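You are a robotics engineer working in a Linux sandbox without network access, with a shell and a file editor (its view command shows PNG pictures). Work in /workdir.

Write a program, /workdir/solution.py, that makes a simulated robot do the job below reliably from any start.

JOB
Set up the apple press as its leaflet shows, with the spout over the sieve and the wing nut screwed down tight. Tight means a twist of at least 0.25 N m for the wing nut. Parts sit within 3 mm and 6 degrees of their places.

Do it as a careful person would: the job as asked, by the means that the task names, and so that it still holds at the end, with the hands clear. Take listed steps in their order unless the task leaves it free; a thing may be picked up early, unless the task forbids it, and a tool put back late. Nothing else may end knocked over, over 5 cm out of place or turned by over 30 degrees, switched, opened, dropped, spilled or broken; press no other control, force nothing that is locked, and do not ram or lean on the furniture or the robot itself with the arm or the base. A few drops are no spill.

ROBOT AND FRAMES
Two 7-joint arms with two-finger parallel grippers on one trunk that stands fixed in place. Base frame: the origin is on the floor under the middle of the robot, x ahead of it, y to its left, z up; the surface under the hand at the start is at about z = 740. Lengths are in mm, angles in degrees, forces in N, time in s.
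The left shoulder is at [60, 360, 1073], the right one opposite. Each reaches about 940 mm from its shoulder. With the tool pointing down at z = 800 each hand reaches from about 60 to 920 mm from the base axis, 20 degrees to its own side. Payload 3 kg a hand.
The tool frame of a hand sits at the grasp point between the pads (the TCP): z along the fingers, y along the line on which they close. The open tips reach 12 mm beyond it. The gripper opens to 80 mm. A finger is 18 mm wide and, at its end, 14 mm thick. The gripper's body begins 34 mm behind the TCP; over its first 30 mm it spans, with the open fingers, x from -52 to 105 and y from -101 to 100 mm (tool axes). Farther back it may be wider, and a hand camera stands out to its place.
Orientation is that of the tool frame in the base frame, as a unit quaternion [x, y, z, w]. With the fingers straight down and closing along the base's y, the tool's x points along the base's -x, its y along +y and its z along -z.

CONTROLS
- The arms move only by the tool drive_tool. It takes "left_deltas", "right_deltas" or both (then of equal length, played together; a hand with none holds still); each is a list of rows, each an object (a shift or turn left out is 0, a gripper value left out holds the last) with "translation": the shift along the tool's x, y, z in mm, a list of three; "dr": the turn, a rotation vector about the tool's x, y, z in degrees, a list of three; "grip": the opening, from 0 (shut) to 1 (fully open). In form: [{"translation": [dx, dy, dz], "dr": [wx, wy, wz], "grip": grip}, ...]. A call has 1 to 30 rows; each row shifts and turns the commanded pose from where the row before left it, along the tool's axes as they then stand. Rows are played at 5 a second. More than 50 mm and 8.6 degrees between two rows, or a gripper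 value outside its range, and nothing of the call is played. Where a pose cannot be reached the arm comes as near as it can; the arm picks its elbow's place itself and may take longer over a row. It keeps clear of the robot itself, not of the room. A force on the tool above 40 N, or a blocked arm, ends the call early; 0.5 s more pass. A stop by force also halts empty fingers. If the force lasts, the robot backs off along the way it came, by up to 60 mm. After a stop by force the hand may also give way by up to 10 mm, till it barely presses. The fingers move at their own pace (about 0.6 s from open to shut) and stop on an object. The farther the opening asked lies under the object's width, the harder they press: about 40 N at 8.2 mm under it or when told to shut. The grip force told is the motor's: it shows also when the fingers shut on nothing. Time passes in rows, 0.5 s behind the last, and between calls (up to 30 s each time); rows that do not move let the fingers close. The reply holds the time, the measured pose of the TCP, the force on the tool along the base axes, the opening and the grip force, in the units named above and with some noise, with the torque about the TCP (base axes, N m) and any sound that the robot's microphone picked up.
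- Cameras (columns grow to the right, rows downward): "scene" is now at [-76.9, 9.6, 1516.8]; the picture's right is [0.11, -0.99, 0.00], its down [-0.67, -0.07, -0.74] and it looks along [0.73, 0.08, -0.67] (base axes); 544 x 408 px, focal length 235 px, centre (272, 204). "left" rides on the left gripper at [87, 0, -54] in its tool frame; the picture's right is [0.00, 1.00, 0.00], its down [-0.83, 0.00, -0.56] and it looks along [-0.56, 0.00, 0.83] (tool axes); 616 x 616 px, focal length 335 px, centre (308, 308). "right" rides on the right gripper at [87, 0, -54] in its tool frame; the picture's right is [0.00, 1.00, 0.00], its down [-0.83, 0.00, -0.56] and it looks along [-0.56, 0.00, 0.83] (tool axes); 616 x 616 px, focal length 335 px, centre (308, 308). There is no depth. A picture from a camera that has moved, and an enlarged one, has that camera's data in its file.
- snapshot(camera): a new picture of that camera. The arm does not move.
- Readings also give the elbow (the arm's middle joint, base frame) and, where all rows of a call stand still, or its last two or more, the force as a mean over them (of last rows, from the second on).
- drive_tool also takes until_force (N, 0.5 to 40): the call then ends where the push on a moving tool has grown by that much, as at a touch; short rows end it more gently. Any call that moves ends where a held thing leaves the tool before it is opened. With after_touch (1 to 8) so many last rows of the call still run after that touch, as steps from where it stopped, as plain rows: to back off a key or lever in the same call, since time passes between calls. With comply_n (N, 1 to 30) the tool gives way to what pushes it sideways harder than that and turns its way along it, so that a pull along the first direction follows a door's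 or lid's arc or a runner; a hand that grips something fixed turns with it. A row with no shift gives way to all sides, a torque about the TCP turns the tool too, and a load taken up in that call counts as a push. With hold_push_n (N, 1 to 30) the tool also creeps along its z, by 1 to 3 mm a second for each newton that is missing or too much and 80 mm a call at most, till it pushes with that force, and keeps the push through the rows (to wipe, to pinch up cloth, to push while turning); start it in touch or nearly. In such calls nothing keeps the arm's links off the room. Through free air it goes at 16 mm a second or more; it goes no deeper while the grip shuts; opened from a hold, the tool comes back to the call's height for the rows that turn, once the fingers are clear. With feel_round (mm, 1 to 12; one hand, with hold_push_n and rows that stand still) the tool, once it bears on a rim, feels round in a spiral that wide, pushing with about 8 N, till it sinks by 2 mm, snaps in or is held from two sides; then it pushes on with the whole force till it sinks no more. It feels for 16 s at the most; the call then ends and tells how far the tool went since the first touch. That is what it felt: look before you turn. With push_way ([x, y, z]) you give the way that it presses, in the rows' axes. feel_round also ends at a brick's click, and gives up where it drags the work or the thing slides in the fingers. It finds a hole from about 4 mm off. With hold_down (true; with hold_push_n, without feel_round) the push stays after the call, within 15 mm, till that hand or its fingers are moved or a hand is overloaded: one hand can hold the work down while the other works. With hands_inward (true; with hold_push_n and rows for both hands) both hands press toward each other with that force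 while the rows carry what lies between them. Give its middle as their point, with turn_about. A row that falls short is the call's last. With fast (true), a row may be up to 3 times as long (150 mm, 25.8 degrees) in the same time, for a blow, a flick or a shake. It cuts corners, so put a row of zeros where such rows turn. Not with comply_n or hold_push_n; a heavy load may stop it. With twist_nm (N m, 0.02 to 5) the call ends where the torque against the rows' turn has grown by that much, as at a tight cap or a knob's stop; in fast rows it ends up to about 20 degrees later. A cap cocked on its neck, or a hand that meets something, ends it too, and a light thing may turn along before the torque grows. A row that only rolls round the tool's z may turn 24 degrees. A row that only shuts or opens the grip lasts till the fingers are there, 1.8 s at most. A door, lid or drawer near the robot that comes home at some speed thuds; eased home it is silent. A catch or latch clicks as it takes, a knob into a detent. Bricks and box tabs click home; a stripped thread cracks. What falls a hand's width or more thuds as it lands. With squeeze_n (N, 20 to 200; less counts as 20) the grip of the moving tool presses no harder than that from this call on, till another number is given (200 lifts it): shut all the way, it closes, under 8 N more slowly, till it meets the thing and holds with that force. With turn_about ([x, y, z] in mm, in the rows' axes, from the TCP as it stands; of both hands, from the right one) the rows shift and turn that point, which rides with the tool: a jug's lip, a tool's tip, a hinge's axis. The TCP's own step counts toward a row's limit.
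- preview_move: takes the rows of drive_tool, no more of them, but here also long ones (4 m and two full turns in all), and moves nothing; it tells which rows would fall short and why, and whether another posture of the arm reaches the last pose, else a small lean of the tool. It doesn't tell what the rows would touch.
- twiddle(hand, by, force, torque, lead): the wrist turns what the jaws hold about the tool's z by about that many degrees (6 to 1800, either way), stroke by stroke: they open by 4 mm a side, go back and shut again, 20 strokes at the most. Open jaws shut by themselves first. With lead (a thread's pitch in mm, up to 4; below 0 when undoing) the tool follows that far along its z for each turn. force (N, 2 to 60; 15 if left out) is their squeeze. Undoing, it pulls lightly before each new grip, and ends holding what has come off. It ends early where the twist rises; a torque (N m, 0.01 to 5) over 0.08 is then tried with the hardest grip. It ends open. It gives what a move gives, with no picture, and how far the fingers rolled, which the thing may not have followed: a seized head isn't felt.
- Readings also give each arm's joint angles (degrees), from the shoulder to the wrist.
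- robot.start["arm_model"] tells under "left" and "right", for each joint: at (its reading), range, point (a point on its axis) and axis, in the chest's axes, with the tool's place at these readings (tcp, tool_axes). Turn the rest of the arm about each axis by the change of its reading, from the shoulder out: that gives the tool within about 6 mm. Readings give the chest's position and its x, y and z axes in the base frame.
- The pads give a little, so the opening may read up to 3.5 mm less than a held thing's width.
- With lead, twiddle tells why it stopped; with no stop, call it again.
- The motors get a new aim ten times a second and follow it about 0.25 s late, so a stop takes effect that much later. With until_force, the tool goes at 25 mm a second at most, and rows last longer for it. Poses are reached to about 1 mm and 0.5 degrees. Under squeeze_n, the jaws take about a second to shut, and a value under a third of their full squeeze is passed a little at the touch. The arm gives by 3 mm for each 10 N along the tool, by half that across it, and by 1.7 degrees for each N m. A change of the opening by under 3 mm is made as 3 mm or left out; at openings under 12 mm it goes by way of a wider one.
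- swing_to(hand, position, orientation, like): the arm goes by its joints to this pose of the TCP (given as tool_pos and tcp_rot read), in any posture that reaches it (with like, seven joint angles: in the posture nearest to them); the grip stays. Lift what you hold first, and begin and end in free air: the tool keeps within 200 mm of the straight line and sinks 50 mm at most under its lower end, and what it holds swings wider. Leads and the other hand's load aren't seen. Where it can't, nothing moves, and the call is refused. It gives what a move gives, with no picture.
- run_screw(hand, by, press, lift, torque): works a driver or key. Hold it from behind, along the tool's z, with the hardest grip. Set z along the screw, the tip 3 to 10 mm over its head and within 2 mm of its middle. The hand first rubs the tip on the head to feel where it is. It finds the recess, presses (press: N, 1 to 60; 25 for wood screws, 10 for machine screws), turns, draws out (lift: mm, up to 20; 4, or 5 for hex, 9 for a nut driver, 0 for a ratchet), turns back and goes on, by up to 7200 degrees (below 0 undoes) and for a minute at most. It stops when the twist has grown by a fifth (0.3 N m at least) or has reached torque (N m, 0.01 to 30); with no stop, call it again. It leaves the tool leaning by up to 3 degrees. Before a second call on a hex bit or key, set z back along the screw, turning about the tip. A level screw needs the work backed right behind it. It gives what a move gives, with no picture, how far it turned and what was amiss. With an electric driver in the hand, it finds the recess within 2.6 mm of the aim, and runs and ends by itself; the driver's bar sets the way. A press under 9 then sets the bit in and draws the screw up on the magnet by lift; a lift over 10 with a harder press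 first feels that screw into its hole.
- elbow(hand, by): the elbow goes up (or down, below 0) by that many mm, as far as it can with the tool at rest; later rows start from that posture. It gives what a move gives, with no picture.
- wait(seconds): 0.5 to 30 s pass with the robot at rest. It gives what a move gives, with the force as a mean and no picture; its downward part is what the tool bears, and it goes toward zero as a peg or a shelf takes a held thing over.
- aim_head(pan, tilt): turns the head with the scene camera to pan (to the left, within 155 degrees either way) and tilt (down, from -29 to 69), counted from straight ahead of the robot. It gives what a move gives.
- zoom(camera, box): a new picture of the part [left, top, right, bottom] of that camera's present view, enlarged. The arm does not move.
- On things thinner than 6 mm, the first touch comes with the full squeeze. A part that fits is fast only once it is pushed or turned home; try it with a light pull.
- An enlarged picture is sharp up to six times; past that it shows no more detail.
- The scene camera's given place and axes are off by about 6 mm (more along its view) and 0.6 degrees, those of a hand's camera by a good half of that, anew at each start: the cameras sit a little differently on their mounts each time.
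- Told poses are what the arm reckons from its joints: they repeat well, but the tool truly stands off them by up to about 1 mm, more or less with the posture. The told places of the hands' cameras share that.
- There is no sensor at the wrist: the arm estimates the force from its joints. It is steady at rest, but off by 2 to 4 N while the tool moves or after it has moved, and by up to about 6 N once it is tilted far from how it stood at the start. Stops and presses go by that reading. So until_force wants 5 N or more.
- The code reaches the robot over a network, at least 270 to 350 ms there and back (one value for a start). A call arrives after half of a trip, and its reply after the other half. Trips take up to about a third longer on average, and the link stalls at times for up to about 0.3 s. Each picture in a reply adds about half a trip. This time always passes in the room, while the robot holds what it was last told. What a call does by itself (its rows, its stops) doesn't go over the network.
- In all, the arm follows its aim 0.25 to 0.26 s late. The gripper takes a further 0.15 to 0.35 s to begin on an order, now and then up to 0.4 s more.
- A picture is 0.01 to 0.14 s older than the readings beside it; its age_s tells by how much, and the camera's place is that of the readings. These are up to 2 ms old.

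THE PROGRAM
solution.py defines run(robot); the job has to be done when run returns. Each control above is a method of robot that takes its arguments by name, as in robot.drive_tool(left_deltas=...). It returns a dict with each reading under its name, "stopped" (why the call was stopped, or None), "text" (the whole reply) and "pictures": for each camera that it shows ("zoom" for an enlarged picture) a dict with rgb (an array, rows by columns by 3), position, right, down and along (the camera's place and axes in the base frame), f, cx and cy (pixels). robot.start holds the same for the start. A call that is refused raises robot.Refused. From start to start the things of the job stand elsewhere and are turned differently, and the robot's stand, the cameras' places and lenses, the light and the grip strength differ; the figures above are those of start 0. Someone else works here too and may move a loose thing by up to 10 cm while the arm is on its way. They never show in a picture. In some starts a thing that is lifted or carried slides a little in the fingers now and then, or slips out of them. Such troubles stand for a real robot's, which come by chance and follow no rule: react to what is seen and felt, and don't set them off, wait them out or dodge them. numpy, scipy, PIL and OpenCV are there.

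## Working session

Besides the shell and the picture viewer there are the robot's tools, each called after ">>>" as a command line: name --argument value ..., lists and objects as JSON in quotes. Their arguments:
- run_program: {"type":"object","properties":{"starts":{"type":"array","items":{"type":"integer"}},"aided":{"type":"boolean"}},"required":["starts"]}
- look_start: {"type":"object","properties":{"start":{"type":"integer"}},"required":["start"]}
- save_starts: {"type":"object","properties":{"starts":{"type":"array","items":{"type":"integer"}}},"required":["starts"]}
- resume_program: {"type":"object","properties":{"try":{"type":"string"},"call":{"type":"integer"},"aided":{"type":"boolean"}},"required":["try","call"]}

Start 0 reads:
clock: 0.0
left_tool_pos: [611.4, 283.5, 1054.3]
left_tcp_rot: [0.0, 1.0, 0.0, 0.0]
left_wrist_force: [0.0, 0.0, 0.0]
left_ft_torque: [0.0, 0.0, 0.0]
left_opening: 79.9
left_grasp_force: 0.0
left_joint angles: [4.4, 2.5, 3.5, 118.0, -0.1, 59.5, 8.0]
left_elbow: [155.1, 348.1, 1385.2]
right_tool_pos: [573.3, -288.0, 1106.7]
right_tcp_rot: [0.0, 1.0, 0.0, 0.0]
right_wrist_force: [0.0, 0.0, 0.0]
right_ft_torque: [0.0, 0.0, 0.0]
right_opening: 79.9
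right_grasp_force: 0.0
right_joint angles: [4.6, -6.5, 3.3, 120.7, 0.4, 65.8, 7.7]
right_elbow: [105.9, -352.1, 1396.1]
chest position: [-0.2, -0.0, 1073.0]
chest axes: [[1.0, 0.0, 0.0], [0.0, 1.0, 0.0], [0.0, 0.0, 1.0]]
head pan, tilt: [6.3, 42.4]
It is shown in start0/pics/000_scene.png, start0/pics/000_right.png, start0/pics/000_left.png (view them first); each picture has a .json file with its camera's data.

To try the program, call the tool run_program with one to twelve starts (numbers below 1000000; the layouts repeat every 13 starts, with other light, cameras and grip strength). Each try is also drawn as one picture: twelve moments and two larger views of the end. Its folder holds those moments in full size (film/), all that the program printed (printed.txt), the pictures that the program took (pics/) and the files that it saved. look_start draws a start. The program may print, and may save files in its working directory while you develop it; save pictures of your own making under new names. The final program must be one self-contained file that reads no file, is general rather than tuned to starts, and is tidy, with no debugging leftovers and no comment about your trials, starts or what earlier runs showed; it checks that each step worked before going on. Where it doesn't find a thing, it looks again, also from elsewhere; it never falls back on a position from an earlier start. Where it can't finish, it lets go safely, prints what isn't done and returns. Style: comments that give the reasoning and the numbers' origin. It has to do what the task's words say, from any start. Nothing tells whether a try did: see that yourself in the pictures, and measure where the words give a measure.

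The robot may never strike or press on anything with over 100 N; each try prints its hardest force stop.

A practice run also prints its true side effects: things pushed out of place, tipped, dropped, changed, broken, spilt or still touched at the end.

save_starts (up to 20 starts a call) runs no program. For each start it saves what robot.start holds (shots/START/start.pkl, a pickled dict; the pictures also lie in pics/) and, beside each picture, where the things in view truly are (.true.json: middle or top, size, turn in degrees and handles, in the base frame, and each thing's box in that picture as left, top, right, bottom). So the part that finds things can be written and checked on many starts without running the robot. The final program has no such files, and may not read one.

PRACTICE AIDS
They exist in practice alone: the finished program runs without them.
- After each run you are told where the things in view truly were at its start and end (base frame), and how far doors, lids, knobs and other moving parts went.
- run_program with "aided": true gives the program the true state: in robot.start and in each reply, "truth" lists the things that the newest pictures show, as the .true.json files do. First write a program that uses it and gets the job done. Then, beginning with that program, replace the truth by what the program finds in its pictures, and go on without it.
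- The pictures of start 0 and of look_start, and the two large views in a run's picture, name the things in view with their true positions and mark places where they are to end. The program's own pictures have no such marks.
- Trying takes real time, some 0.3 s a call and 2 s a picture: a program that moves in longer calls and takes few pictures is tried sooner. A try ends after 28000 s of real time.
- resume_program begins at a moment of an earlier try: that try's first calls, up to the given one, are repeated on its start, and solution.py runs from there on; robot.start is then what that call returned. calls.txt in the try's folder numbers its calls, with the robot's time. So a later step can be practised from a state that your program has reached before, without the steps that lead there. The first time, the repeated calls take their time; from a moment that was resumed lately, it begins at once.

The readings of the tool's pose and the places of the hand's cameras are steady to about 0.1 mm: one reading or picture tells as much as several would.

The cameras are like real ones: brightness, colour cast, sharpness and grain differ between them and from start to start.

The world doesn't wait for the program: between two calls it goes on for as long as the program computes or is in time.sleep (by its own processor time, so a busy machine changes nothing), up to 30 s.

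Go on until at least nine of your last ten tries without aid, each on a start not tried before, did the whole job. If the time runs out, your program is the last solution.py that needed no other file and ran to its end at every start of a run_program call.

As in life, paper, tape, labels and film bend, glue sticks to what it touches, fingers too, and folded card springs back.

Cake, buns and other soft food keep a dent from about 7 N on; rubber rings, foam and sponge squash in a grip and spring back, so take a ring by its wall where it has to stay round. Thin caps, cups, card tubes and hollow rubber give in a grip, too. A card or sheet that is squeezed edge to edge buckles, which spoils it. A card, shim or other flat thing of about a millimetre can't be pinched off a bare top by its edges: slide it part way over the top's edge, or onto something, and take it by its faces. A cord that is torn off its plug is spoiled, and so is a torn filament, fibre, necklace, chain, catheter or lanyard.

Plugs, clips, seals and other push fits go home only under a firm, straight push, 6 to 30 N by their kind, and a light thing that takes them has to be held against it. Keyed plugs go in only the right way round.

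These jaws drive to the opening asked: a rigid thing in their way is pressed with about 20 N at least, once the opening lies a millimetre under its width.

```bash
cd /workdir; ls -laR . | head -50; cat start0/pics/*.json; nproc; python3 -V
```

```text
.:
total 16
drwxr-xr-x  4 agent agent 4096 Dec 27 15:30 .
drwxr-xr-x 22 root  root  4096 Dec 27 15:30 ..
drwxr-xr-x  2 agent agent 4096 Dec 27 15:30 pics
drwxr-xr-x  3 agent agent 4096 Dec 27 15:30 start0

./pics:
total 8
drwxr-xr-x 2 agent agent 4096 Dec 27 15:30 .
drwxr-xr-x 4 agent agent 4096 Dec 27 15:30 ..

./start0:
total 12
drwxr-xr-x 3 agent agent 4096 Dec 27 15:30 .
drwxr-xr-x 4 agent agent 4096 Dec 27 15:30 ..
drwxr-xr-x 2 agent agent 4096 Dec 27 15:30 pics

./start0/pics:
total 1464
drwxr-xr-x 2 agent agent   4096 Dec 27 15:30 .
drwxr-xr-x 3 agent agent   4096 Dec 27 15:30 ..
-rw-r--r-- 1 agent agent    191 Jan  1  1970 000_left.json
-rw-r--r-- 1 agent agent 604696 Jan  1  1970 000_left.png
-rw-r--r-- 1 agent agent    191 Jan  1  1970 000_right.json
-rw-r--r-- 1 agent agent 540174 Jan  1  1970 000_right.png
-rw-r--r-- 1 agent agent    192 Jan  1  1970 000_scene.json
-rw-r--r-- 1 agent agent 331207 Jan  1  1970 000_scene.png
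{"position": [525.2, 284.0, 1107.7], "right": [0.0002, 1.0, -0.0003], "down": [0.8268, 0.0, 0.5625], "along": [0.5625, -0.0003, -0.8268], "f": 334.8, "cx": 308.0, "cy": 308.0, "age_s": 0.019}{"position": [487.3, -286.6, 1160.6], "right": [-0.0007, 1.0, -0.0005], "down": [0.827, 0.0008, 0.5622], "along": [0.5622, -0.0, -0.827], "f": 334.8, "cx": 308.0, "cy": 308.0, "age_s": 0.038}{"position": [-76.9, 9.6, 1516.8], "right": [0.109, -0.994, 0.0], "down": [-0.6702, -0.0735, -0.7385], "along": [0.7341, 0.0805, -0.6742], "f": 235.3, "cx": 272.0, "cy": 204.0, "age_s": 0.048}2
Python 3.13.15
```

View /workdir/start0/pics/000_scene.png

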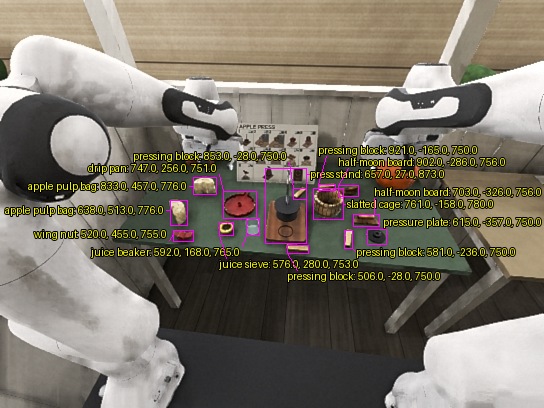

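View /workdir/start0/pics/000_right.png

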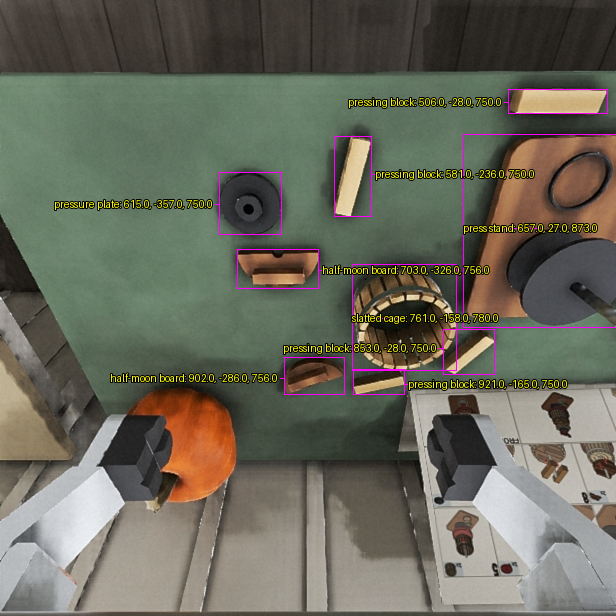

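View /workdir/start0/pics/000_left.png

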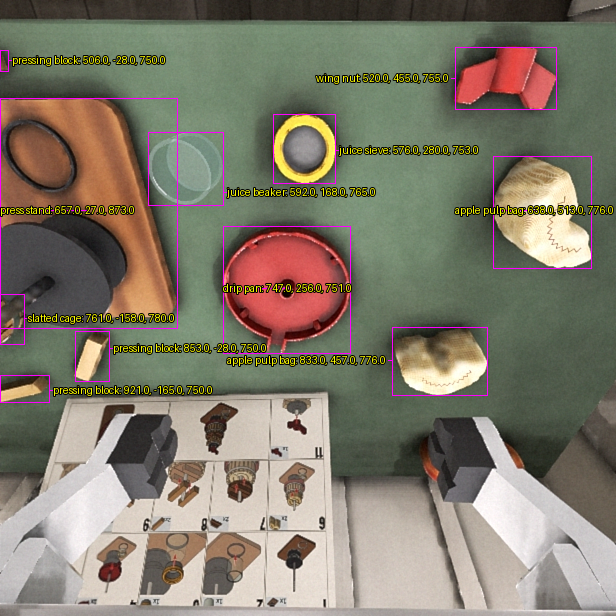

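>>> save_starts --starts '[0,1,2,3,4,5,6,7,8,9,10,11,12]'

```text
shots/0: start.pkl, pics/000_scene.true.json, pics/000_right.true.json, pics/000_left.true.json
shots/1: start.pkl, pics/000_scene.true.json, pics/000_right.true.json, pics/000_left.true.json
shots/2: start.pkl, pics/000_scene.true.json, pics/000_right.true.json, pics/000_left.true.json
shots/3: start.pkl, pics/000_scene.true.json, pics/000_right.true.json, pics/000_left.true.json
shots/4: start.pkl, pics/000_scene.true.json, pics/000_right.true.json, pics/000_left.true.json
shots/5: start.pkl, pics/000_scene.true.json, pics/000_right.true.json, pics/000_left.true.json
shots/6: start.pkl, pics/000_scene.true.json, pics/000_right.true.json, pics/000_left.true.json
shots/7: start.pkl, pics/000_scene.true.json, pics/000_right.true.json, pics/000_left.true.json
shots/8: start.pkl, pics/000_scene.true.json, pics/000_right.true.json, pics/000_left.true.json
shots/9: start.pkl, pics/000_scene.true.json, pics/000_right.true.json, pics/000_left.true.json
shots/10: start.pkl, pics/000_scene.true.json, pics/000_right.true.json, pics/000_left.true.json
shots/11: start.pkl, pics/000_scene.true.json, pics/000_right.true.json, pics/000_left.true.json
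shots/12: start.pkl, pics/000_scene.true.json, pics/000_right.true.json, pics/000_left.true.json
```

```bash
cd /workdir; cat > solution.py <<'E'
import numpy as np
def run(robot):
    print({k:v for k,v in robot.start.items() if k not in('pictures',)})
    r=robot.zoom(camera="scene",box=[230,115,330,190])
    print(r['text'])
    r=robot.zoom(camera="scene",box=[232,118,282,156])
    r=robot.zoom(camera="scene",box=[245,160,325,255])
    print(dir(robot))
E
```

```text
(no output)
```

>>> run_program --starts '[0]' --aided true

```text
start 0: the program ran to its end; ended at 1 s after 3 calls; force stops 0; side effects: none; picture: runs/002_start0/film.png
truly, at the start (base frame, mm): press stand middle [657.0, 27.0, 873.0], turned -89.0 degrees; juice beaker middle [592.0, 168.0, 765.0], turned -175.0 degrees; juice sieve middle [576.0, 280.0, 753.0], turned -87.0 degrees; drip pan middle [747.0, 256.0, 751.0], turned 79.0 degrees; slatted cage middle [761.0, -158.0, 780.0], turned -16.0 degrees; apple pulp bag middle [638.0, 513.0, 776.0], turned -144.0 degrees; half-moon board middle [703.0, -326.0, 756.0], turned -89.0 degrees; apple pulp bag middle [833.0, 457.0, 776.0], turned -78.0 degrees; half-moon board middle [902.0, -286.0, 756.0], turned 115.0 degrees; pressing block middle [506.0, -28.0, 750.0], turned 89.0 degrees; pressing block middle [853.0, -28.0, 750.0], turned -32.0 degrees; pressing block middle [581.0, -236.0, 750.0], turned -11.0 degrees; pressing block middle [921.0, -165.0, 750.0], turned 107.0 degrees; pressure plate middle [615.0, -357.0, 750.0], turned 101.0 degrees; wing nut middle [520.0, 455.0, 755.0], turned 87.0 degrees
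truly, at the end (base frame, mm): press stand middle [657.0, 27.0, 873.0], turned -89.0 degrees; juice beaker middle [592.0, 168.0, 765.0], turned -175.0 degrees; juice sieve middle [576.0, 280.0, 753.0], turned -87.0 degrees; drip pan middle [747.0, 256.0, 751.0], turned 79.0 degrees; slatted cage middle [761.0, -158.0, 780.0], turned -16.0 degrees; apple pulp bag middle [638.0, 513.0, 776.0], turned -144.0 degrees; half-moon board middle [703.0, -326.0, 756.0], turned -89.0 degrees; apple pulp bag middle [833.0, 457.0, 776.0], turned -78.0 degrees; half-moon board middle [902.0, -286.0, 756.0], turned 115.0 degrees; pressing block middle [506.0, -28.0, 750.0], turned 89.0 degrees; pressing block middle [853.0, -28.0, 750.0], turned -32.0 degrees; pressing block middle [581.0, -236.0, 750.0], turned -11.0 degrees; pressing block middle [921.0, -165.0, 750.0], turned 107.0 degrees; pressure plate middle [615.0, -357.0, 750.0], turned 101.0 degrees; wing nut middle [520.0, 455.0, 755.0], turned 87.0 degrees
 block', 'centre': [581.0, -236.0, 750.0], 'size': [84.0, 20.0, 20.0], 'yaw': -11.0, 'tilt': 0, 'foot_top_z': [740.0, 760.0]}, {'name': 'pressing block', 'centre': [921.0, -165.0, 750.0], 'size': [84.0, 20.0, 20.0], 'yaw': 107.0, 'tilt': 0, 'foot_top_z': [740.0, 760.0]}, {'name': 'pressure plate', 'centre': [615.0, -357.0, 750.0], 'size': [76.0, 74.0, 20.0], 'yaw': 101.0, 'tilt': 0, 'foot_top_z': [740.0, 760.0]}, {'name': 'wing nut', 'centre': [520.0, 455.0, 755.0], 'size': [80.0, 30.0, 40.0], 'yaw': 87.0, 'tilt': 90, 'foot_top_z': [740.0, 770.0]}], 'arm_model': {'left': {'at': [4.43, 2.49, 3.5, 118.04, -0.15, 59.47, 7.98], 'range': [[-164.0, 164.0], [-99.0, 99.0], [-164.0, 164.0], [6.0, 174.0], [-164.0, 164.0], [-33.0, 179.0], [-209.0, 119.0]], 'point': [[60.0, 360.0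, 0.0], [60.0, 360.0, 0.0], [73.7, 358.9, 315.7], [155.3, 347.6, 312.1], [524.4, 295.9, 188.1], [524.4, 295.9, 188.1], [611.6, 283.6, 81.1]], 'axis': [[0.0, 0.0, -1.0], [0.0772, 0.997, 0.0], [-0.0434, 0.0034, -0.9991], [0.1378, 0.9905, -0.0027], [-0.853, 0.1201, 0.5079], [0.1391, 0.9903, -0.0004], [0.0, 0.0004, 1.0]], 'slides': [False, False, False, False, False, False, False], 'tcp': [611.6, 283.6, -18.9], 'tool_axes': [[-1.0, 0.0003, 0.0], [0.0003, 1.0, -0.0004], [0.0, -0.0004, -1.0]]}, 'right': {'at': [4.6, -6.47, 3.27, 120.71, 0.41, 65.75, 7.65], 'range': [[-164.0, 164.0], [-99.0, 99.0], [-164.0, 164.0], [6.0, 174.0], [-164.0, 164.0], [-33.0, 179.0], [-209.0, 119.0]], 'point': [[60.0, -360.0, 0.0], [60.0, -360.0, 0.0], [24.5, -362.9, 314.0], [105.7, -351.6, 323.3], [486.2, -299.7, 240.8], [486.2, -299.7, 240.8], [573.4, -287.9, 133.8]], 'axis': [[0.0, 0.0, 1.0], [-0.0802, 0.9968, 0.0], [-0.1124, -0.009, 0.9936], [-0.1366, 0.9906, -0.0064], [0.9036, 0.1219, -0.4107], [-0.1337, 0.991, 0.0001], [-0.0001, 0.0001, -1.0]], 'slides': [False, False, False, False, False, False, False], 'tcp': [573.4, -287.9, 33.8], 'tool_axes': [[-1.0, -0.0006, 0.0001], [-0.0006, 1.0, 0.0001], [-0.0001, 0.0001, -1.0]]}}}
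5.44 times; it has an f, cx and cy of its own
['Refused', '__class__', '__delattr__', '__dict__', '__dir__', '__doc__', '__eq__', '__firstlineno__', '__format__', '__ge__', '__getattr__', '__getattribute__', '__getstate__', '__gt__', '__hash__', '__init__', '__init_subclass__', '__le__', '__lt__', '__module__', '__ne__', '__new__', '__reduce__', '__reduce_ex__', '__repr__', '__setattr__', '__sizeof__', '__static_attributes__', '__str__', '__subclasshook__', '__weakref__', '_answer', '_n', 'start']
```

```bash
cd /workdir; ls -R runs | head -50; cat runs/002_start0/printed.txt; cat runs/002_start0/calls.txt; cat shots/0/pics/000_scene.true.json
```

```text
runs:
002_start0

runs/002_start0:
calls.txt
film
film.png
pics
printed.txt
solution.py

runs/002_start0/film:
00_0s.png
01_0s.png
02_0s.png
03_0s.png
04_0s.png
05_0s.png
06_1s.png
07_1s.png
08_1s.png
09_1s.png
10_1s.png
11_1s.png

runs/002_start0/pics:
000_left.json
000_left.png
000_right.json
000_right.png
000_scene.json
000_scene.png
001_zoom.json
001_zoom.png
002_zoom.json
002_zoom.png
003_zoom.json
003_zoom.png
{'stopped': None, 'text': 'clock: 0.0\nleft_tool_pos: [611.4, 283.5, 1054.3]\nleft_tcp_rot: [0.0, 1.0, 0.0, 0.0]\nleft_wrist_force: [0.0, 0.0, 0.0]\nleft_ft_torque: [0.0, 0.0, 0.0]\nleft_opening: 79.9\nleft_grasp_force: 0.0\nleft_joint angles: [4.4, 2.5, 3.5, 118.0, -0.1, 59.5, 8.0]\nleft_elbow: [155.1, 348.1, 1385.2]\nright_tool_pos: [573.3, -288.0, 1106.7]\nright_tcp_rot: [0.0, 1.0, 0.0, 0.0]\nright_wrist_force: [0.0, 0.0, 0.0]\nright_ft_torque: [0.0, 0.0, 0.0]\nright_opening: 79.9\nright_grasp_force: 0.0\nright_joint angles: [4.6, -6.5, 3.3, 120.7, 0.4, 65.8, 7.7]\nright_elbow: [105.9, -352.1, 1396.1]\nchest position: [-0.2, -0.0, 1073.0]\nchest axes: [[1.0, 0.0, 0.0], [0.0, 1.0, 0.0], [0.0, 0.0, 1.0]]\nhead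 pan, tilt: [6.3, 42.4]', 'clock': 0.0, 'left_tool_pos': [611.4, 283.5, 1054.3], 'left_tcp_rot': [0.0, 1.0, 0.0, 0.0], 'left_wrist_force': [0.0, 0.0, 0.0], 'left_ft_torque': [0.0, 0.0, 0.0], 'left_opening': 79.9, 'left_grasp_force': 0.0, 'left_joint angles': [4.4, 2.5, 3.5, 118.0, -0.1, 59.5, 8.0], 'left_elbow': [155.1, 348.1, 1385.2], 'right_tool_pos': [573.3, -288.0, 1106.7], 'right_tcp_rot': [0.0, 1.0, 0.0, 0.0], 'right_wrist_force': [0.0, 0.0, 0.0], 'right_ft_torque': [0.0, 0.0, 0.0], 'right_opening': 79.9, 'right_grasp_force': 0.0, 'right_joint angles': [4.6, -6.5, 3.3, 120.7, 0.4, 65.8, 7.7], 'right_elbow': [105.9, -352.1, 1396.1], 'chest position': [-0.2, -0.0, 1073.0], 'chest axes': [[1.0, 0.0, 0.0], [0.0, 1.0, 0.0], [0.0, 0.0, 1.0]], 'head pan, tilt': [6.3, 42.4], 'truth': [{'name': 'press stand', 'centre': [657.0, 27.0, 873.0], 'size': [170.0, 240.0, 266.0], 'yaw': -89.0, 'tilt': 0, 'foot_top_z': [740.0, 1006.0]}, {'name': 'juice beaker', 'centre': [592.0, 168.0, 765.0], 'size': [56.0, 56.0, 50.0], 'yaw': -175.0, 'tilt': 0, 'foot_top_z': [740.0, 790.0]}, {'name': 'juice sieve', 'centre': [576.0, 280.0, 753.0], 'size': [58.0, 58.0, 27.0], 'yaw': -87.0, 'tilt': 0, 'foot_top_z': [740.0, 767.0]}, {'name': 'drip pan', 'centre': [747.0, 256.0, 751.0], 'size': [154.0, 175.0, 22.0], 'yaw': 79.0, 'tilt': 0, 'foot_top_z': [740.0, 762.0]}, {'name': 'slatted cage', 'centre': [761.0, -158.0, 780.0], 'size': [126.0, 126.0, 80.0], 'yaw': -16.0, 'tilt': 0, 'foot_top_z': [740.0, 820.0]}, {'name': 'apple pulp bag', 'centre': [638.0, 513.0, 776.0], 'size': [105.0, 51.0, 72.0], 'yaw': -144.0, 'tilt': 0, 'foot_top_z': [740.0, 812.0]}, {'name': 'half-moon board', 'centre': [703.0, -326.0, 756.0], 'size': [108.0, 53.0, 32.0], 'yaw': -89.0, 'tilt': 0, 'foot_top_z': [740.0, 772.0]}, {'name':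 'apple pulp bag', 'centre': [833.0, 457.0, 776.0], 'size': [105.0, 51.0, 72.0], 'yaw': -78.0, 'tilt': 0, 'foot_top_z': [740.0, 812.0]}, {'name': 'half-moon board', 'centre': [902.0, -286.0, 756.0], 'size': [108.0, 53.0, 32.0], 'yaw': 115.0, 'tilt': 0, 'foot_top_z': [740.0, 772.0]}, {'name': 'pressing block', 'centre': [506.0, -28.0, 750.0], 'size': [84.0, 20.0, 20.0], 'yaw': 89.0, 'tilt': 0, 'foot_top_z': [740.0, 760.0]}, {'name': 'pressing block', 'centre': [853.0, -28.0, 750.0], 'size': [84.0, 20.0, 20.0], 'yaw': -32.0, 'tilt': 0, 'foot_top_z': [740.0, 760.0]}, {'name': 'pressing block', 'centre': [581.0, -236.0, 750.0], 'size': [84.0, 20.0, 20.0], 'yaw': -11.0, 'tilt': 0, 'foot_top_z': [740.0, 760.0]}, {'name': 'pressing block', 'centre': [921.0, -165.0, 750.0], 'size': [84.0, 20.0, 20.0], 'yaw': 107.0, 'tilt': 0, 'foot_top_z': [740.0, 760.0]}, {'name': 'pressure plate', 'centre': [615.0, -357.0, 750.0], 'size': [76.0, 74.0, 20.0], 'yaw': 101.0, 'tilt': 0, 'foot_top_z': [740.0, 760.0]}, {'name': 'wing nut', 'centre': [520.0, 455.0, 755.0], 'size': [80.0, 30.0, 40.0], 'yaw': 87.0, 'tilt': 90, 'foot_top_z': [740.0, 770.0]}], 'arm_model': {'left': {'at': [4.43, 2.49, 3.5, 118.04, -0.15, 59.47, 7.98], 'range': [[-164.0, 164.0], [-99.0, 99.0], [-164.0, 164.0], [6.0, 174.0], [-164.0, 164.0], [-33.0, 179.0], [-209.0, 119.0]], 'point': [[60.0, 360.0, 0.0], [60.0, 360.0, 0.0], [73.7, 358.9, 315.7], [155.3, 347.6, 312.1], [524.4, 295.9, 188.1], [524.4, 295.9, 188.1], [611.6, 283.6, 81.1]], 'axis': [[0.0, 0.0, -1.0], [0.0772, 0.997, 0.0], [-0.0434, 0.0034, -0.9991], [0.1378, 0.9905, -0.0027], [-0.853, 0.1201, 0.5079], [0.1391, 0.9903, -0.0004], [0.0, 0.0004, 1.0]], 'slides': [False, False, False, False, False, False, False], 'tcp': [611.6, 283.6, -18.9], 'tool_axes': [[-1.0, 0.0003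, 0.0], [0.0003, 1.0, -0.0004], [0.0, -0.0004, -1.0]]}, 'right': {'at': [4.6, -6.47, 3.27, 120.71, 0.41, 65.75, 7.65], 'range': [[-164.0, 164.0], [-99.0, 99.0], [-164.0, 164.0], [6.0, 174.0], [-164.0, 164.0], [-33.0, 179.0], [-209.0, 119.0]], 'point': [[60.0, -360.0, 0.0], [60.0, -360.0, 0.0], [24.5, -362.9, 314.0], [105.7, -351.6, 323.3], [486.2, -299.7, 240.8], [486.2, -299.7, 240.8], [573.4, -287.9, 133.8]], 'axis': [[0.0, 0.0, 1.0], [-0.0802, 0.9968, 0.0], [-0.1124, -0.009, 0.9936], [-0.1366, 0.9906, -0.0064], [0.9036, 0.1219, -0.4107], [-0.1337, 0.991, 0.0001], [-0.0001, 0.0001, -1.0]], 'slides': [False, False, False, False, False, False, False], 'tcp': [573.4, -287.9, 33.8], 'tool_axes': [[-1.0, -0.0006, 0.0001], [-0.0006, 1.0, 0.0001], [-0.0001, 0.0001, -1.0]]}}}
5.44 times; it has an f, cx and cy of its own
['Refused', '__class__', '__delattr__', '__dict__', '__dir__', '__doc__', '__eq__', '__firstlineno__', '__format__', '__ge__', '__getattr__', '__getattribute__', '__getstate__', '__gt__', '__hash__', '__init__', '__init_subclass__', '__le__', '__lt__', '__module__', '__ne__', '__new__', '__reduce__', '__reduce_ex__', '__repr__', '__setattr__', '__sizeof__', '__static_attributes__', '__str__', '__subclasshook__', '__weakref__', '_answer', '_n', 'start']
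1 0.2 s zoom
2 0.7 s zoom
3 1.1 s zoom
{"time_s": 0.0, "things": [{"name": "press stand", "centre": [657.0, 27.0, 873.0], "size": [170.0, 240.0, 266.0], "yaw": -89.0, "tilt": 0, "foot_top_z": [740.0, 1006.0], "box": [265, 168, 306, 243]}, {"name": "juice beaker", "centre": [592.0, 168.0, 765.0], "size": [56.0, 56.0, 50.0], "yaw": -175.0, "tilt": 0, "foot_top_z": [740.0, 790.0], "box": [246, 218, 259, 235]}, {"name": "juice sieve", "centre": [576.0, 280.0, 753.0], "size": [58.0, 58.0, 27.0], "yaw": -87.0, "tilt": 0, "foot_top_z": [740.0, 767.0], "box": [219, 222, 233, 235]}, {"name": "drip pan", "centre": [747.0, 256.0, 751.0], "size": [154.0, 175.0, 22.0], "yaw": 79.0, "tilt": 0, "foot_top_z": [740.0, 762.0], "box": [223, 191, 256, 218]}, {"name": "slatted cage", "centre": [761.0, -158.0, 780.0], "size": [126.0, 126.0, 80.0], "yaw": -16.0, "tilt": 0, "foot_top_z": [740.0, 820.0], "box": [313, 188, 343, 219]}, {"name": "apple pulp bag", "centre": [638.0, 513.0, 776.0], "size": [105.0, 51.0, 72.0], "yaw": -144.0, "tilt": 0, "foot_top_z": [740.0, 812.0], "box": [170, 200, 187, 225]}, {"name": "half-moon board", "centre": [703.0, -326.0, 756.0], "size": [108.0, 53.0, 32.0], "yaw": -89.0, "tilt": 0, "foot_top_z": [740.0, 772.0], "box": [353, 214, 379, 226]}, {"name": "apple pulp bag", "centre": [833.0, 457.0, 776.0], "size": [105.0, 51.0, 72.0], "yaw": -78.0, "tilt": 0, "foot_top_z": [740.0, 812.0], "box": [193, 177, 216, 194]}, {"name": "half-moon board", "centre": [902.0, -286.0, 756.0], "size": [108.0, 53.0, 32.0], "yaw": 115.0, "tilt": 0, "foot_top_z": [740.0, 772.0], "box": [338, 185, 358, 196]}, {"name": "pressing block", "centre": [506.0, -28.0, 750.0], "size": [84.0, 20.0, 20.0], "yaw": 89.0, "tilt": 0, "foot_top_z": [740.0, 760.0], "box": [287, 245, 308, 253]}, {"name":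 "pressing block", "centre": [853.0, -28.0, 750.0], "size": [84.0, 20.0, 20.0], "yaw": -32.0, "tilt": 0, "foot_top_z": [740.0, 760.0], "box": [293, 188, 306, 199]}, {"name": "pressing block", "centre": [581.0, -236.0, 750.0], "size": [84.0, 20.0, 20.0], "yaw": -11.0, "tilt": 0, "foot_top_z": [740.0, 760.0], "box": [344, 230, 352, 248]}, {"name": "pressing block", "centre": [921.0, -165.0, 750.0], "size": [84.0, 20.0, 20.0], "yaw": 107.0, "tilt": 0, "foot_top_z": [740.0, 760.0], "box": [318, 184, 335, 190]}, {"name": "pressure plate", "centre": [615.0, -357.0, 750.0], "size": [76.0, 74.0, 20.0], "yaw": 101.0, "tilt": 0, "foot_top_z": [740.0, 760.0], "box": [367, 229, 386, 244]}, {"name": "wing nut", "centre": [520.0, 455.0, 755.0], "size": [80.0, 30.0, 40.0], "yaw": 87.0, "tilt": 90, "foot_top_z": [740.0, 770.0], "box": [173, 230, 193, 241]}]}
```

View /workdir/runs/002_start0/film.png

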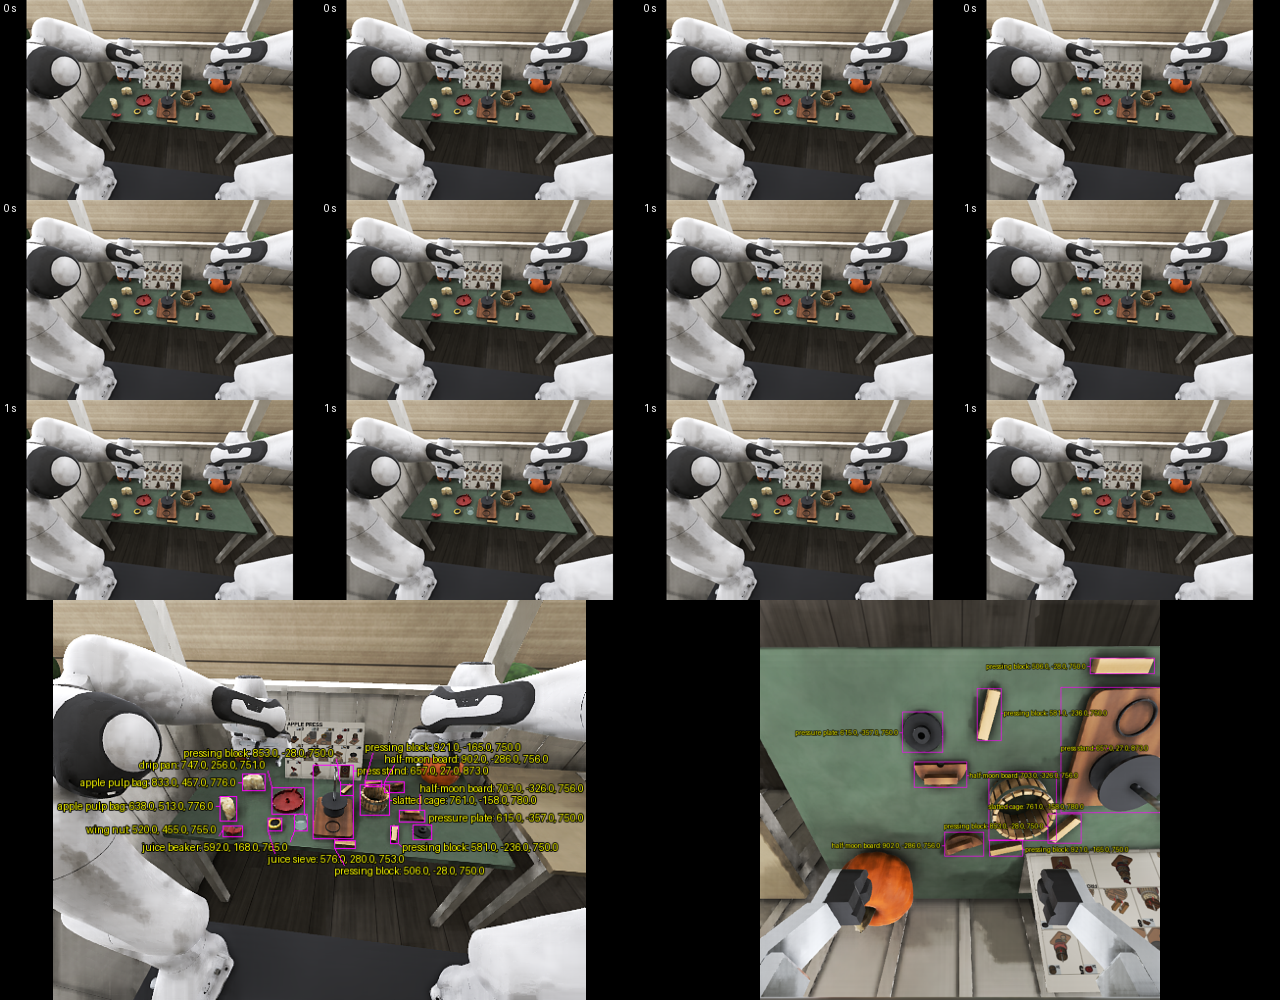

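View /workdir/runs/002_start0/pics/001_zoom.png

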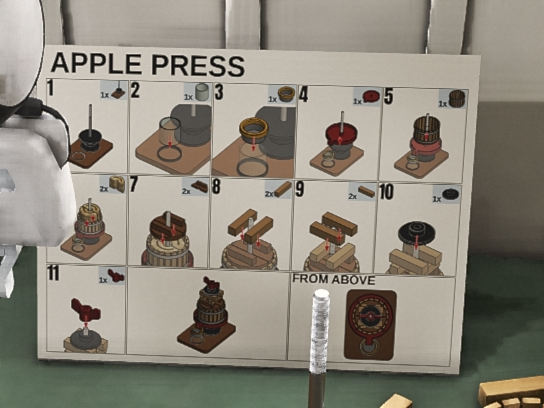

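View /workdir/runs/002_start0/pics/003_zoom.png

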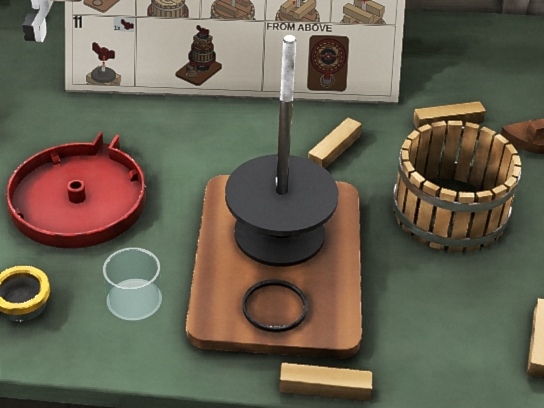

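```bash
cd /workdir; python3 -c "
from PIL import Image
import json
ims=[Image.open(f'shots/{i}/pics/000_scene.png') for i in range(13)]
W=Image.new('RGB',(544*3,408*3))
for i in range(9): W.paste(ims[i],(544*(i%3),408*(i//3)))
W.save('/tmp/a.png')
for i in range(13):
    t=json.load(open(f'shots/{i}/pics/000_scene.true.json'))['things']
    print(i,' '.join('%s(%d,%d,%d|%d,%d)'%(x['name'].split()[-1][:5],*x['centre'],x['yaw'],x['tilt']) for x in t))
    print('   ',sorted(set((x['name'],tuple(x['size'])) for x in t)) if i<3 else '')
"; ls shots/1 shots/1/pics
```

```text
0 stand(657,27,873|-89,0) beake(592,168,765|-175,0) sieve(576,280,753|-87,0) pan(747,256,751|79,0) cage(761,-158,780|-16,0) bag(638,513,776|-144,0) board(703,-326,756|-89,0) bag(833,457,776|-78,0) board(902,-286,756|115,0) block(506,-28,750|89,0) block(853,-28,750|-32,0) block(581,-236,750|-11,0) block(921,-165,750|107,0) plate(615,-357,750|101,0) nut(520,455,755|87,90)
    [('apple pulp bag', (105.0, 51.0, 72.0)), ('drip pan', (154.0, 175.0, 22.0)), ('half-moon board', (108.0, 53.0, 32.0)), ('juice beaker', (56.0, 56.0, 50.0)), ('juice sieve', (58.0, 58.0, 27.0)), ('press stand', (170.0, 240.0, 266.0)), ('pressing block', (84.0, 20.0, 20.0)), ('pressure plate', (76.0, 74.0, 20.0)), ('slatted cage', (126.0, 126.0, 80.0)), ('wing nut', (80.0, 30.0, 40.0))]
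1 stand(580,90,873|-96,0) beake(794,202,765|-84,0) sieve(496,487,753|29,0) pan(645,324,751|-91,0) cage(839,-210,780|-39,0) bag(623,565,776|-42,0) board(593,-390,756|-63,0) bag(803,570,776|-120,0) board(797,91,756|-14,0) block(494,-323,750|-95,0) block(534,-109,750|-27,0) block(604,-188,750|92,0) block(689,-96,750|50,0) plate(485,-204,750|6,0) nut(475,273,755|-128,90) leafl(1000,121,873|-88,0)
    [('apple pulp bag', (105.0, 51.0, 72.0)), ('drip pan', (154.0, 175.0, 22.0)), ('half-moon board', (108.0, 53.0, 32.0)), ('juice beaker', (56.0, 56.0, 50.0)), ('juice sieve', (58.0, 58.0, 27.0)), ('press leaflet', (420.0, 193.0, 265.0)), ('press stand', (170.0, 240.0, 266.0)), ('pressing block', (84.0, 20.0, 20.0)), ('pressure plate', (76.0, 74.0, 20.0)), ('slatted cage', (126.0, 126.0, 80.0)), ('wing nut', (80.0, 30.0, 40.0))]
2 stand(594,8,873|-92,0) beake(496,167,765|-99,0) sieve(535,293,753|-80,0) pan(678,230,751|-91,0) cage(747,-192,780|-64,0) bag(674,384,776|-72,0) board(747,-500,756|62,0) bag(823,362,776|-76,0) board(681,-343,756|-164,0) block(552,-148,750|180,0) block(510,-394,750|-27,0) block(522,-237,750|51,0) block(553,-316,750|6,0) plate(556,-522,750|84,0) nut(513,447,755|115,90)
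    [('apple pulp bag', (105.0, 51.0, 72.0)), ('drip pan', (154.0, 175.0, 22.0)), ('half-moon board', (108.0, 53.0, 32.0)), ('juice beaker', (56.0, 56.0, 50.0)), ('juice sieve', (58.0, 58.0, 27.0)), ('press stand', (170.0, 240.0, 266.0)), ('pressing block', (84.0, 20.0, 20.0)), ('pressure plate', (76.0, 74.0, 20.0)), ('slatted cage', (126.0, 126.0, 80.0)), ('wing nut', (80.0, 30.0, 40.0))]
3 stand(625,120,873|90,0) beake(536,307,765|79,0) sieve(540,445,753|-80,0) pan(698,354,751|-97,0) cage(783,-52,780|-93,0) bag(736,544,776|-94,0) board(659,-282,756|3,0) bag(923,422,776|-98,0) board(836,156,756|29,0) block(684,-194,750|54,0) block(674,-86,750|-113,0) block(853,-183,750|-44,0) block(758,-363,750|8,0) plate(577,-182,750|-132,0) nut(646,560,755|150,90)
    
4 stand(655,90,873|-90,0) beake(564,260,765|38,0) sieve(564,358,753|175,0) pan(723,329,751|-94,0) cage(742,-99,780|-96,0) bag(682,553,776|-127,0) board(703,-240,756|134,0) bag(896,482,776|-177,0) board(828,-296,756|-77,0) block(577,-49,750|-8,0) block(815,38,750|-83,0) block(565,-158,750|-51,0) block(555,-341,750|125,0) plate(706,-352,750|-90,0) nut(563,514,755|-130,90)
    
5 stand(648,49,873|-105,0) beake(560,249,765|-120,0) sieve(596,529,753|-169,0) pan(752,266,751|-90,0) cage(879,-17,780|169,0) bag(575,361,776|-117,0) board(903,-246,756|-54,0) bag(738,452,776|-29,0) board(751,-228,756|83,0) block(652,-145,750|-23,0) block(624,-292,750|16,0) block(543,-160,750|20,0) block(833,-386,750|-114,0) plate(611,-405,750|-39,0) nut(880,436,755|64,90)
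    
6 stand(595,104,873|-88,0) beake(516,264,765|-101,0) sieve(827,326,753|124,0) pan(666,341,751|-99,0) cage(740,-86,780|-166,0) bag(717,511,776|134,0) board(637,-245,756|-95,0) bag(958,343,776|2,0) board(696,-429,756|-147,0) block(790,81,750|-24,0) block(533,-253,750|-166,0) block(620,-111,750|-69,0) block(759,-255,750|169,0) plate(513,-346,750|137,0) nut(526,383,755|-83,90)
    
7 stand(606,54,873|-91,0) beake(515,220,765|-60,0) sieve(542,338,753|28,0) pan(696,268,751|164,0) cage(757,-142,780|-26,0) bag(600,532,776|110,0) board(596,-216,756|82,0) bag(805,498,776|78,0) board(735,-295,756|-1,0) block(823,34,750|6,0) block(507,-129,750|1,0) block(510,-231,750|69,0) block(612,-451,750|123,0) plate(488,-348,750|0,0) nut(460,396,755|96,90) leafl(1003,-35,873|-92,0)
    
8 stand(619,42,873|-91,0) beake(621,210,765|-100,0) sieve(530,240,753|0,0) pan(836,259,751|78,0) cage(850,-63,780|-73,0) bag(674,330,776|-108,0) board(687,-252,756|-94,0) bag(871,443,776|109,0) board(877,-289,756|126,0) block(571,-105,750|-90,0) block(593,-480,750|63,0) block(591,-365,750|81,0) block(547,-223,750|78,0) plate(733,-458,750|-62,0) nut(581,505,755|-2,90)
    
9 stand(594,63,873|-96,0) beake(555,370,765|-180,0) sieve(481,217,753|142,0) pan(694,269,751|-91,0) cage(755,-123,780|84,0) bag(638,501,776|148,0) board(639,-340,756|-87,0) bag(769,431,776|112,0) board(842,-261,756|34,0) block(613,-239,750|153,0) block(720,-459,750|-155,0) block(635,-110,750|-84,0) block(527,-148,750|156,0) plate(553,-343,750|-93,0) nut(530,495,755|-84,90)
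    
10 stand(577,53,873|-86,0) beake(505,498,765|88,0) sieve(542,291,753|-93,0) pan(785,258,751|-94,0) cage(791,-158,780|42,0) bag(619,197,776|-177,0) board(671,-472,756|-176,0) bag(754,433,776|110,0) board(775,-357,756|101,0) block(493,-146,750|-85,0) block(454,-254,750|-81,0) block(587,-174,750|134,0) block(609,-285,750|115,0) plate(511,-379,750|161,0) nut(583,457,755|90,90) leafl(1007,-11,873|-91,0)
    
11 stand(666,90,873|-90,0) beake(525,244,765|20,0) sieve(522,375,753|129,0) pan(698,300,751|-82,0) cage(706,-125,780|-15,0) bag(644,475,776|-91,0) board(647,-287,756|-83,0) bag(860,468,776|163,0) board(731,-343,756|86,0) block(513,-66,750|-106,0) block(504,-192,750|-168,0) block(461,-282,750|85,0) block(579,-383,750|-10,0) plate(545,-278,750|-150,0) nut(505,486,755|-101,90) leafl(984,102,873|-85,0)
    
12 stand(641,-30,873|94,0) beake(517,218,765|31,0) sieve(756,347,753|-83,0) pan(798,210,751|91,0) cage(756,-214,780|-4,0) bag(632,215,776|75,0) board(662,-442,756|-162,0) bag(817,465,776|-146,0) board(867,-362,756|79,0) block(639,-236,750|99,0) block(468,-21,750|103,0) block(517,-188,750|111,0) block(580,-289,750|-80,0) plate(460,-478,750|-121,0) nut(620,411,755|-160,90) leafl(1001,-58,873|-90,0)
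    
shots/1:
pics
start.pkl

shots/1/pics:
000_left.json
000_left.png
000_left.true.json
000_right.json
000_right.png
000_right.true.json
000_scene.json
000_scene.png
000_scene.true.json
```

View /tmp/a.png

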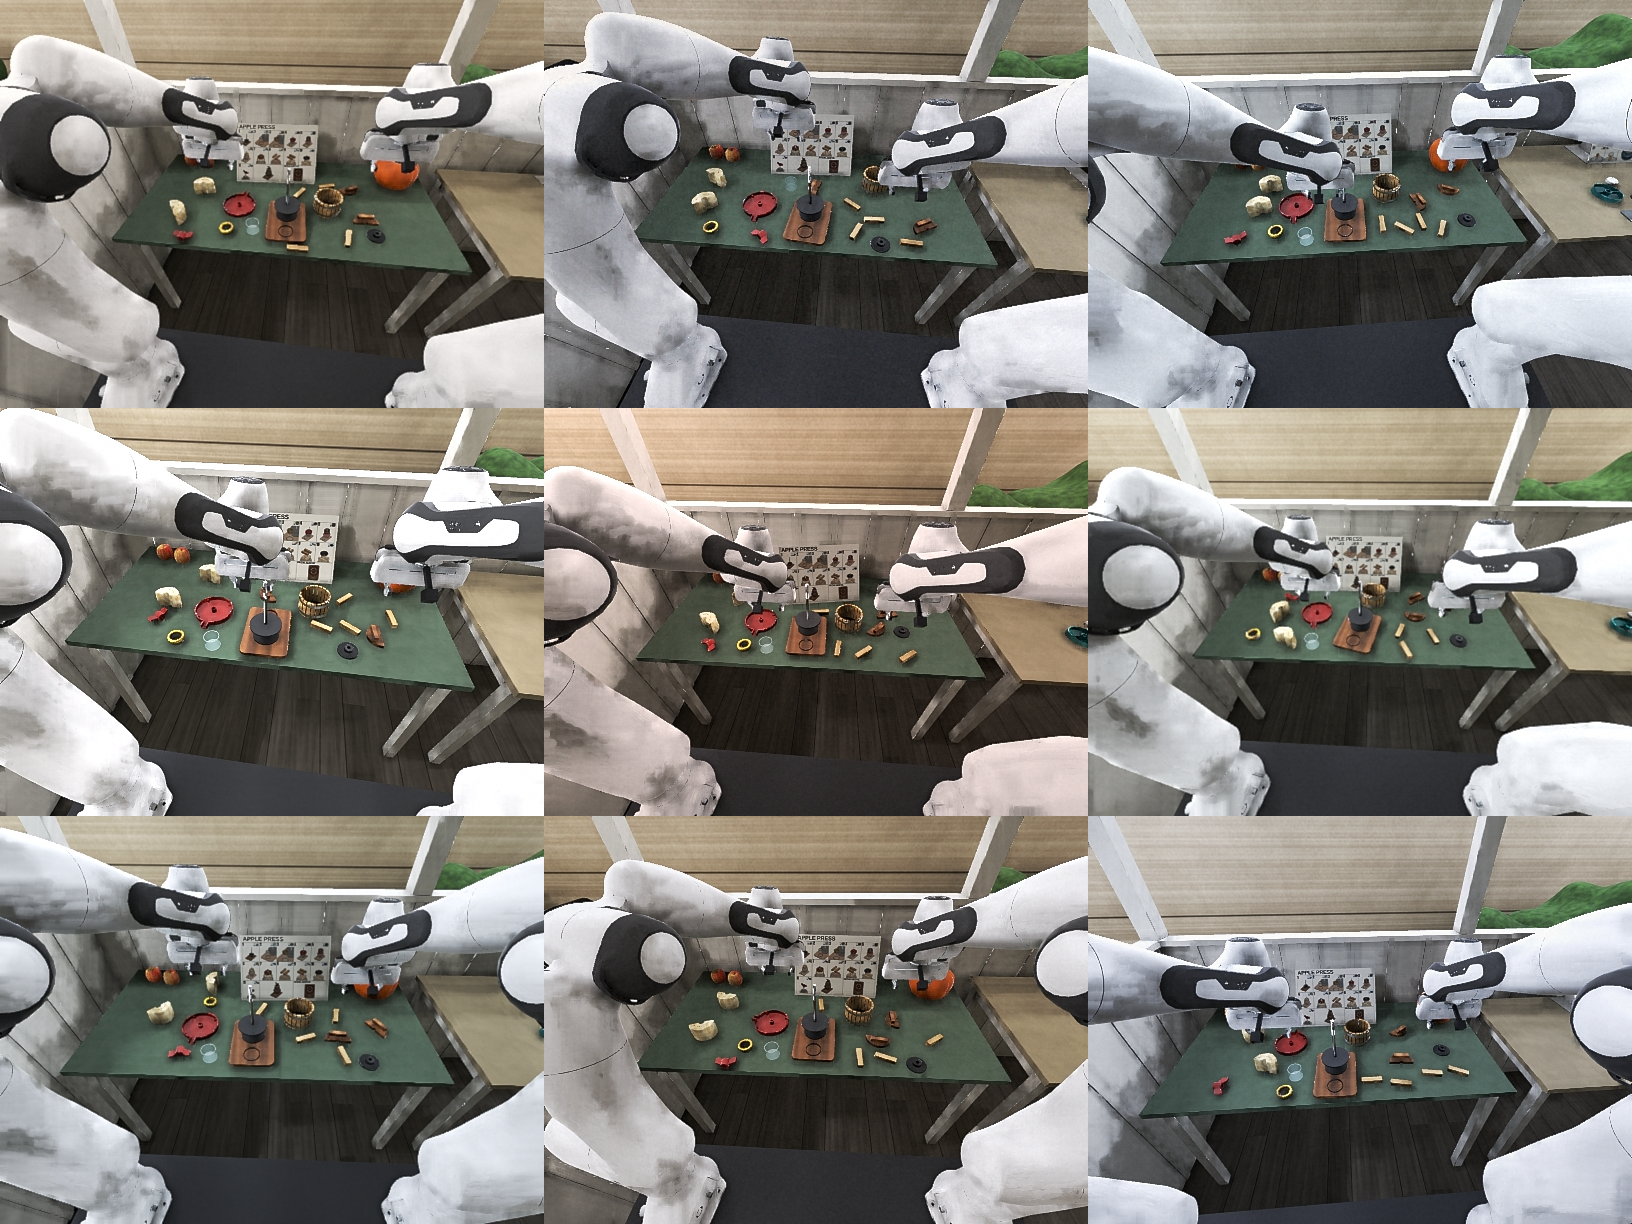

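>>> look_start --start 3

```text
clock: 0.0
left_tool_pos: [533.5, 144.5, 1037.6]
left_tcp_rot: [0.001, 1.0, 0.0, -0.002]
left_wrist_force: [0.0, 0.0, 0.0]
left_ft_torque: [0.0, 0.0, 0.0]
left_opening: 79.9
left_grasp_force: 0.1
left_joint angles: [18.4, -2.5, 6.0, 126.7, 0.4, 56.0, 24.1]
left_elbow: [122.0, 330.1, 1392.0]
right_tool_pos: [491.1, -254.4, 1089.0]
right_tcp_rot: [0.0, 1.0, 0.0, 0.0]
right_wrist_force: [0.0, 0.0, 0.0]
right_ft_torque: [0.0, 0.0, 0.0]
right_opening: 79.9
right_grasp_force: 0.0
right_joint angles: [5.8, -18.8, 7.5, 135.9, 2.7, 62.8, 11.6]
right_elbow: [34.1, -352.1, 1397.8]
chest position: [-0.0, -0.1, 1073.0]
chest axes: [[1.0, -0.0004, 0.0], [0.0004, 1.0, 0.0], [0.0, 0.0, 1.0]]
head pan, tilt: [7.4, 43.3]
pictures: runs/003_start3/pics/000_scene.png, runs/003_start3/pics/000_right.png, runs/003_start3/pics/000_left.png
```

```bash
mkdir -p /workdir/dev; cd /workdir; cat > dev/lib0.py <<'E'
import numpy as np, time, pickle
from scipy.spatial.transform import Rotation as Rot
DOWN=np.array([[-1.,0,0],[0,1,0],[0,0,-1]])
def rz(a): return Rot.from_euler('z',a,degrees=True).as_matrix()
def ry(a): return Rot.from_euler('y',a,degrees=True).as_matrix()
def rx(a): return Rot.from_euler('x',a,degrees=True).as_matrix()
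CAM=np.array([87.,0,-54]); 
class Rig:
    def __init__(s,robot):
        s.r=robot; s.last=dict(robot.start)
    def call(s,name,**kw):
        t=time.time()
        o=getattr(s.r,name)(**kw); s.last.update(o); s.dt=time.time()-t; return o
    def pose(s,h):
        return np.array(s.last[h+'_tool_pos'],float), Rot.from_quat(s.last[h+'_tcp_rot']).as_matrix()
    def rows(s,p0,R0,p,R,step=45,astep=8,grip=None):
        rv=Rot.from_matrix(R0.T@R).as_rotvec(degrees=True)
        n=int(max(1,np.ceil(np.linalg.norm(p-p0)/step),np.ceil(np.linalg.norm(rv)/astep)))
        out=[];Rc=R0;d=Rot.from_rotvec(rv/n,degrees=True).as_matrix()
        for i in range(n):
            row={'translation':(Rc.T@(p-p0)/n).tolist(),'dr':(rv/n).tolist()}
            if grip is not None: row['grip']=grip
            out.append(row);Rc=Rc@d
        return out
    def move(s,h,p=None,R=None,step=45,astep=8,grip=None,say=True,**kw):
        p0,R0=s.pose(h); p=p0 if p is None else np.array(p,float); R=R0 if R is None else R
        rows=s.rows(p0,R0,p,R,step,astep,grip)
        for i in range(0,len(rows),30):
            o=s.call('drive_tool',**{h+'_deltas':rows[i:i+30]},**kw)
            if o['stopped']: break
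        p1,R1=s.pose(h)
        if say: print(h,'to',p.round(1),'err',(p1-p).round(1),'aerr',Rot.from_matrix(R1@R.T).as_rotvec(degrees=True).round(1),'F',o.get(h+'_wrist_force'),'open',o.get(h+'_opening'),'stop',o['stopped'],'pics',list(o.get('pictures',{})),'t',o['clock'])
        return o
    def zoom_at(s,cam,pt,size,pic=None):
        pic=pic or s.call('snapshot',camera=cam)['pictures'][cam]
        d=np.array(pt)-pic['position']; z=d@pic['along']
        u=pic['cx']+pic['f']*(d@pic['right'])/z; v=pic['cy']+pic['f']*(d@pic['down'])/z
        h=max(pic['f']*size/z/2,616/12)
        return s.call('zoom',camera=cam,box=[int(max(0,u-h)),int(max(0,v-h)),int(min(616,u+h)),int(min(616,v+h))])
E
cat dev/lib0.py > solution.py; cat >> solution.py <<'E'
def run(robot):
    g=Rig(robot)
    o=g.move('right',[640,-60,1130],DOWN@ry(0)); print(o['text']); print(o.keys())
    o=g.move('right',[740,-20,1100],ry(-30)@DOWN)
    p=g.call('snapshot',camera='right')['pictures']['right']
    for y in (130,0,-130):
        for (x,z) in ((1010,930),(960,800)):
            g.zoom_at('right',[x,y+60,z],190,p)
    print(g.dt)
E
```

```text
(no output)
```

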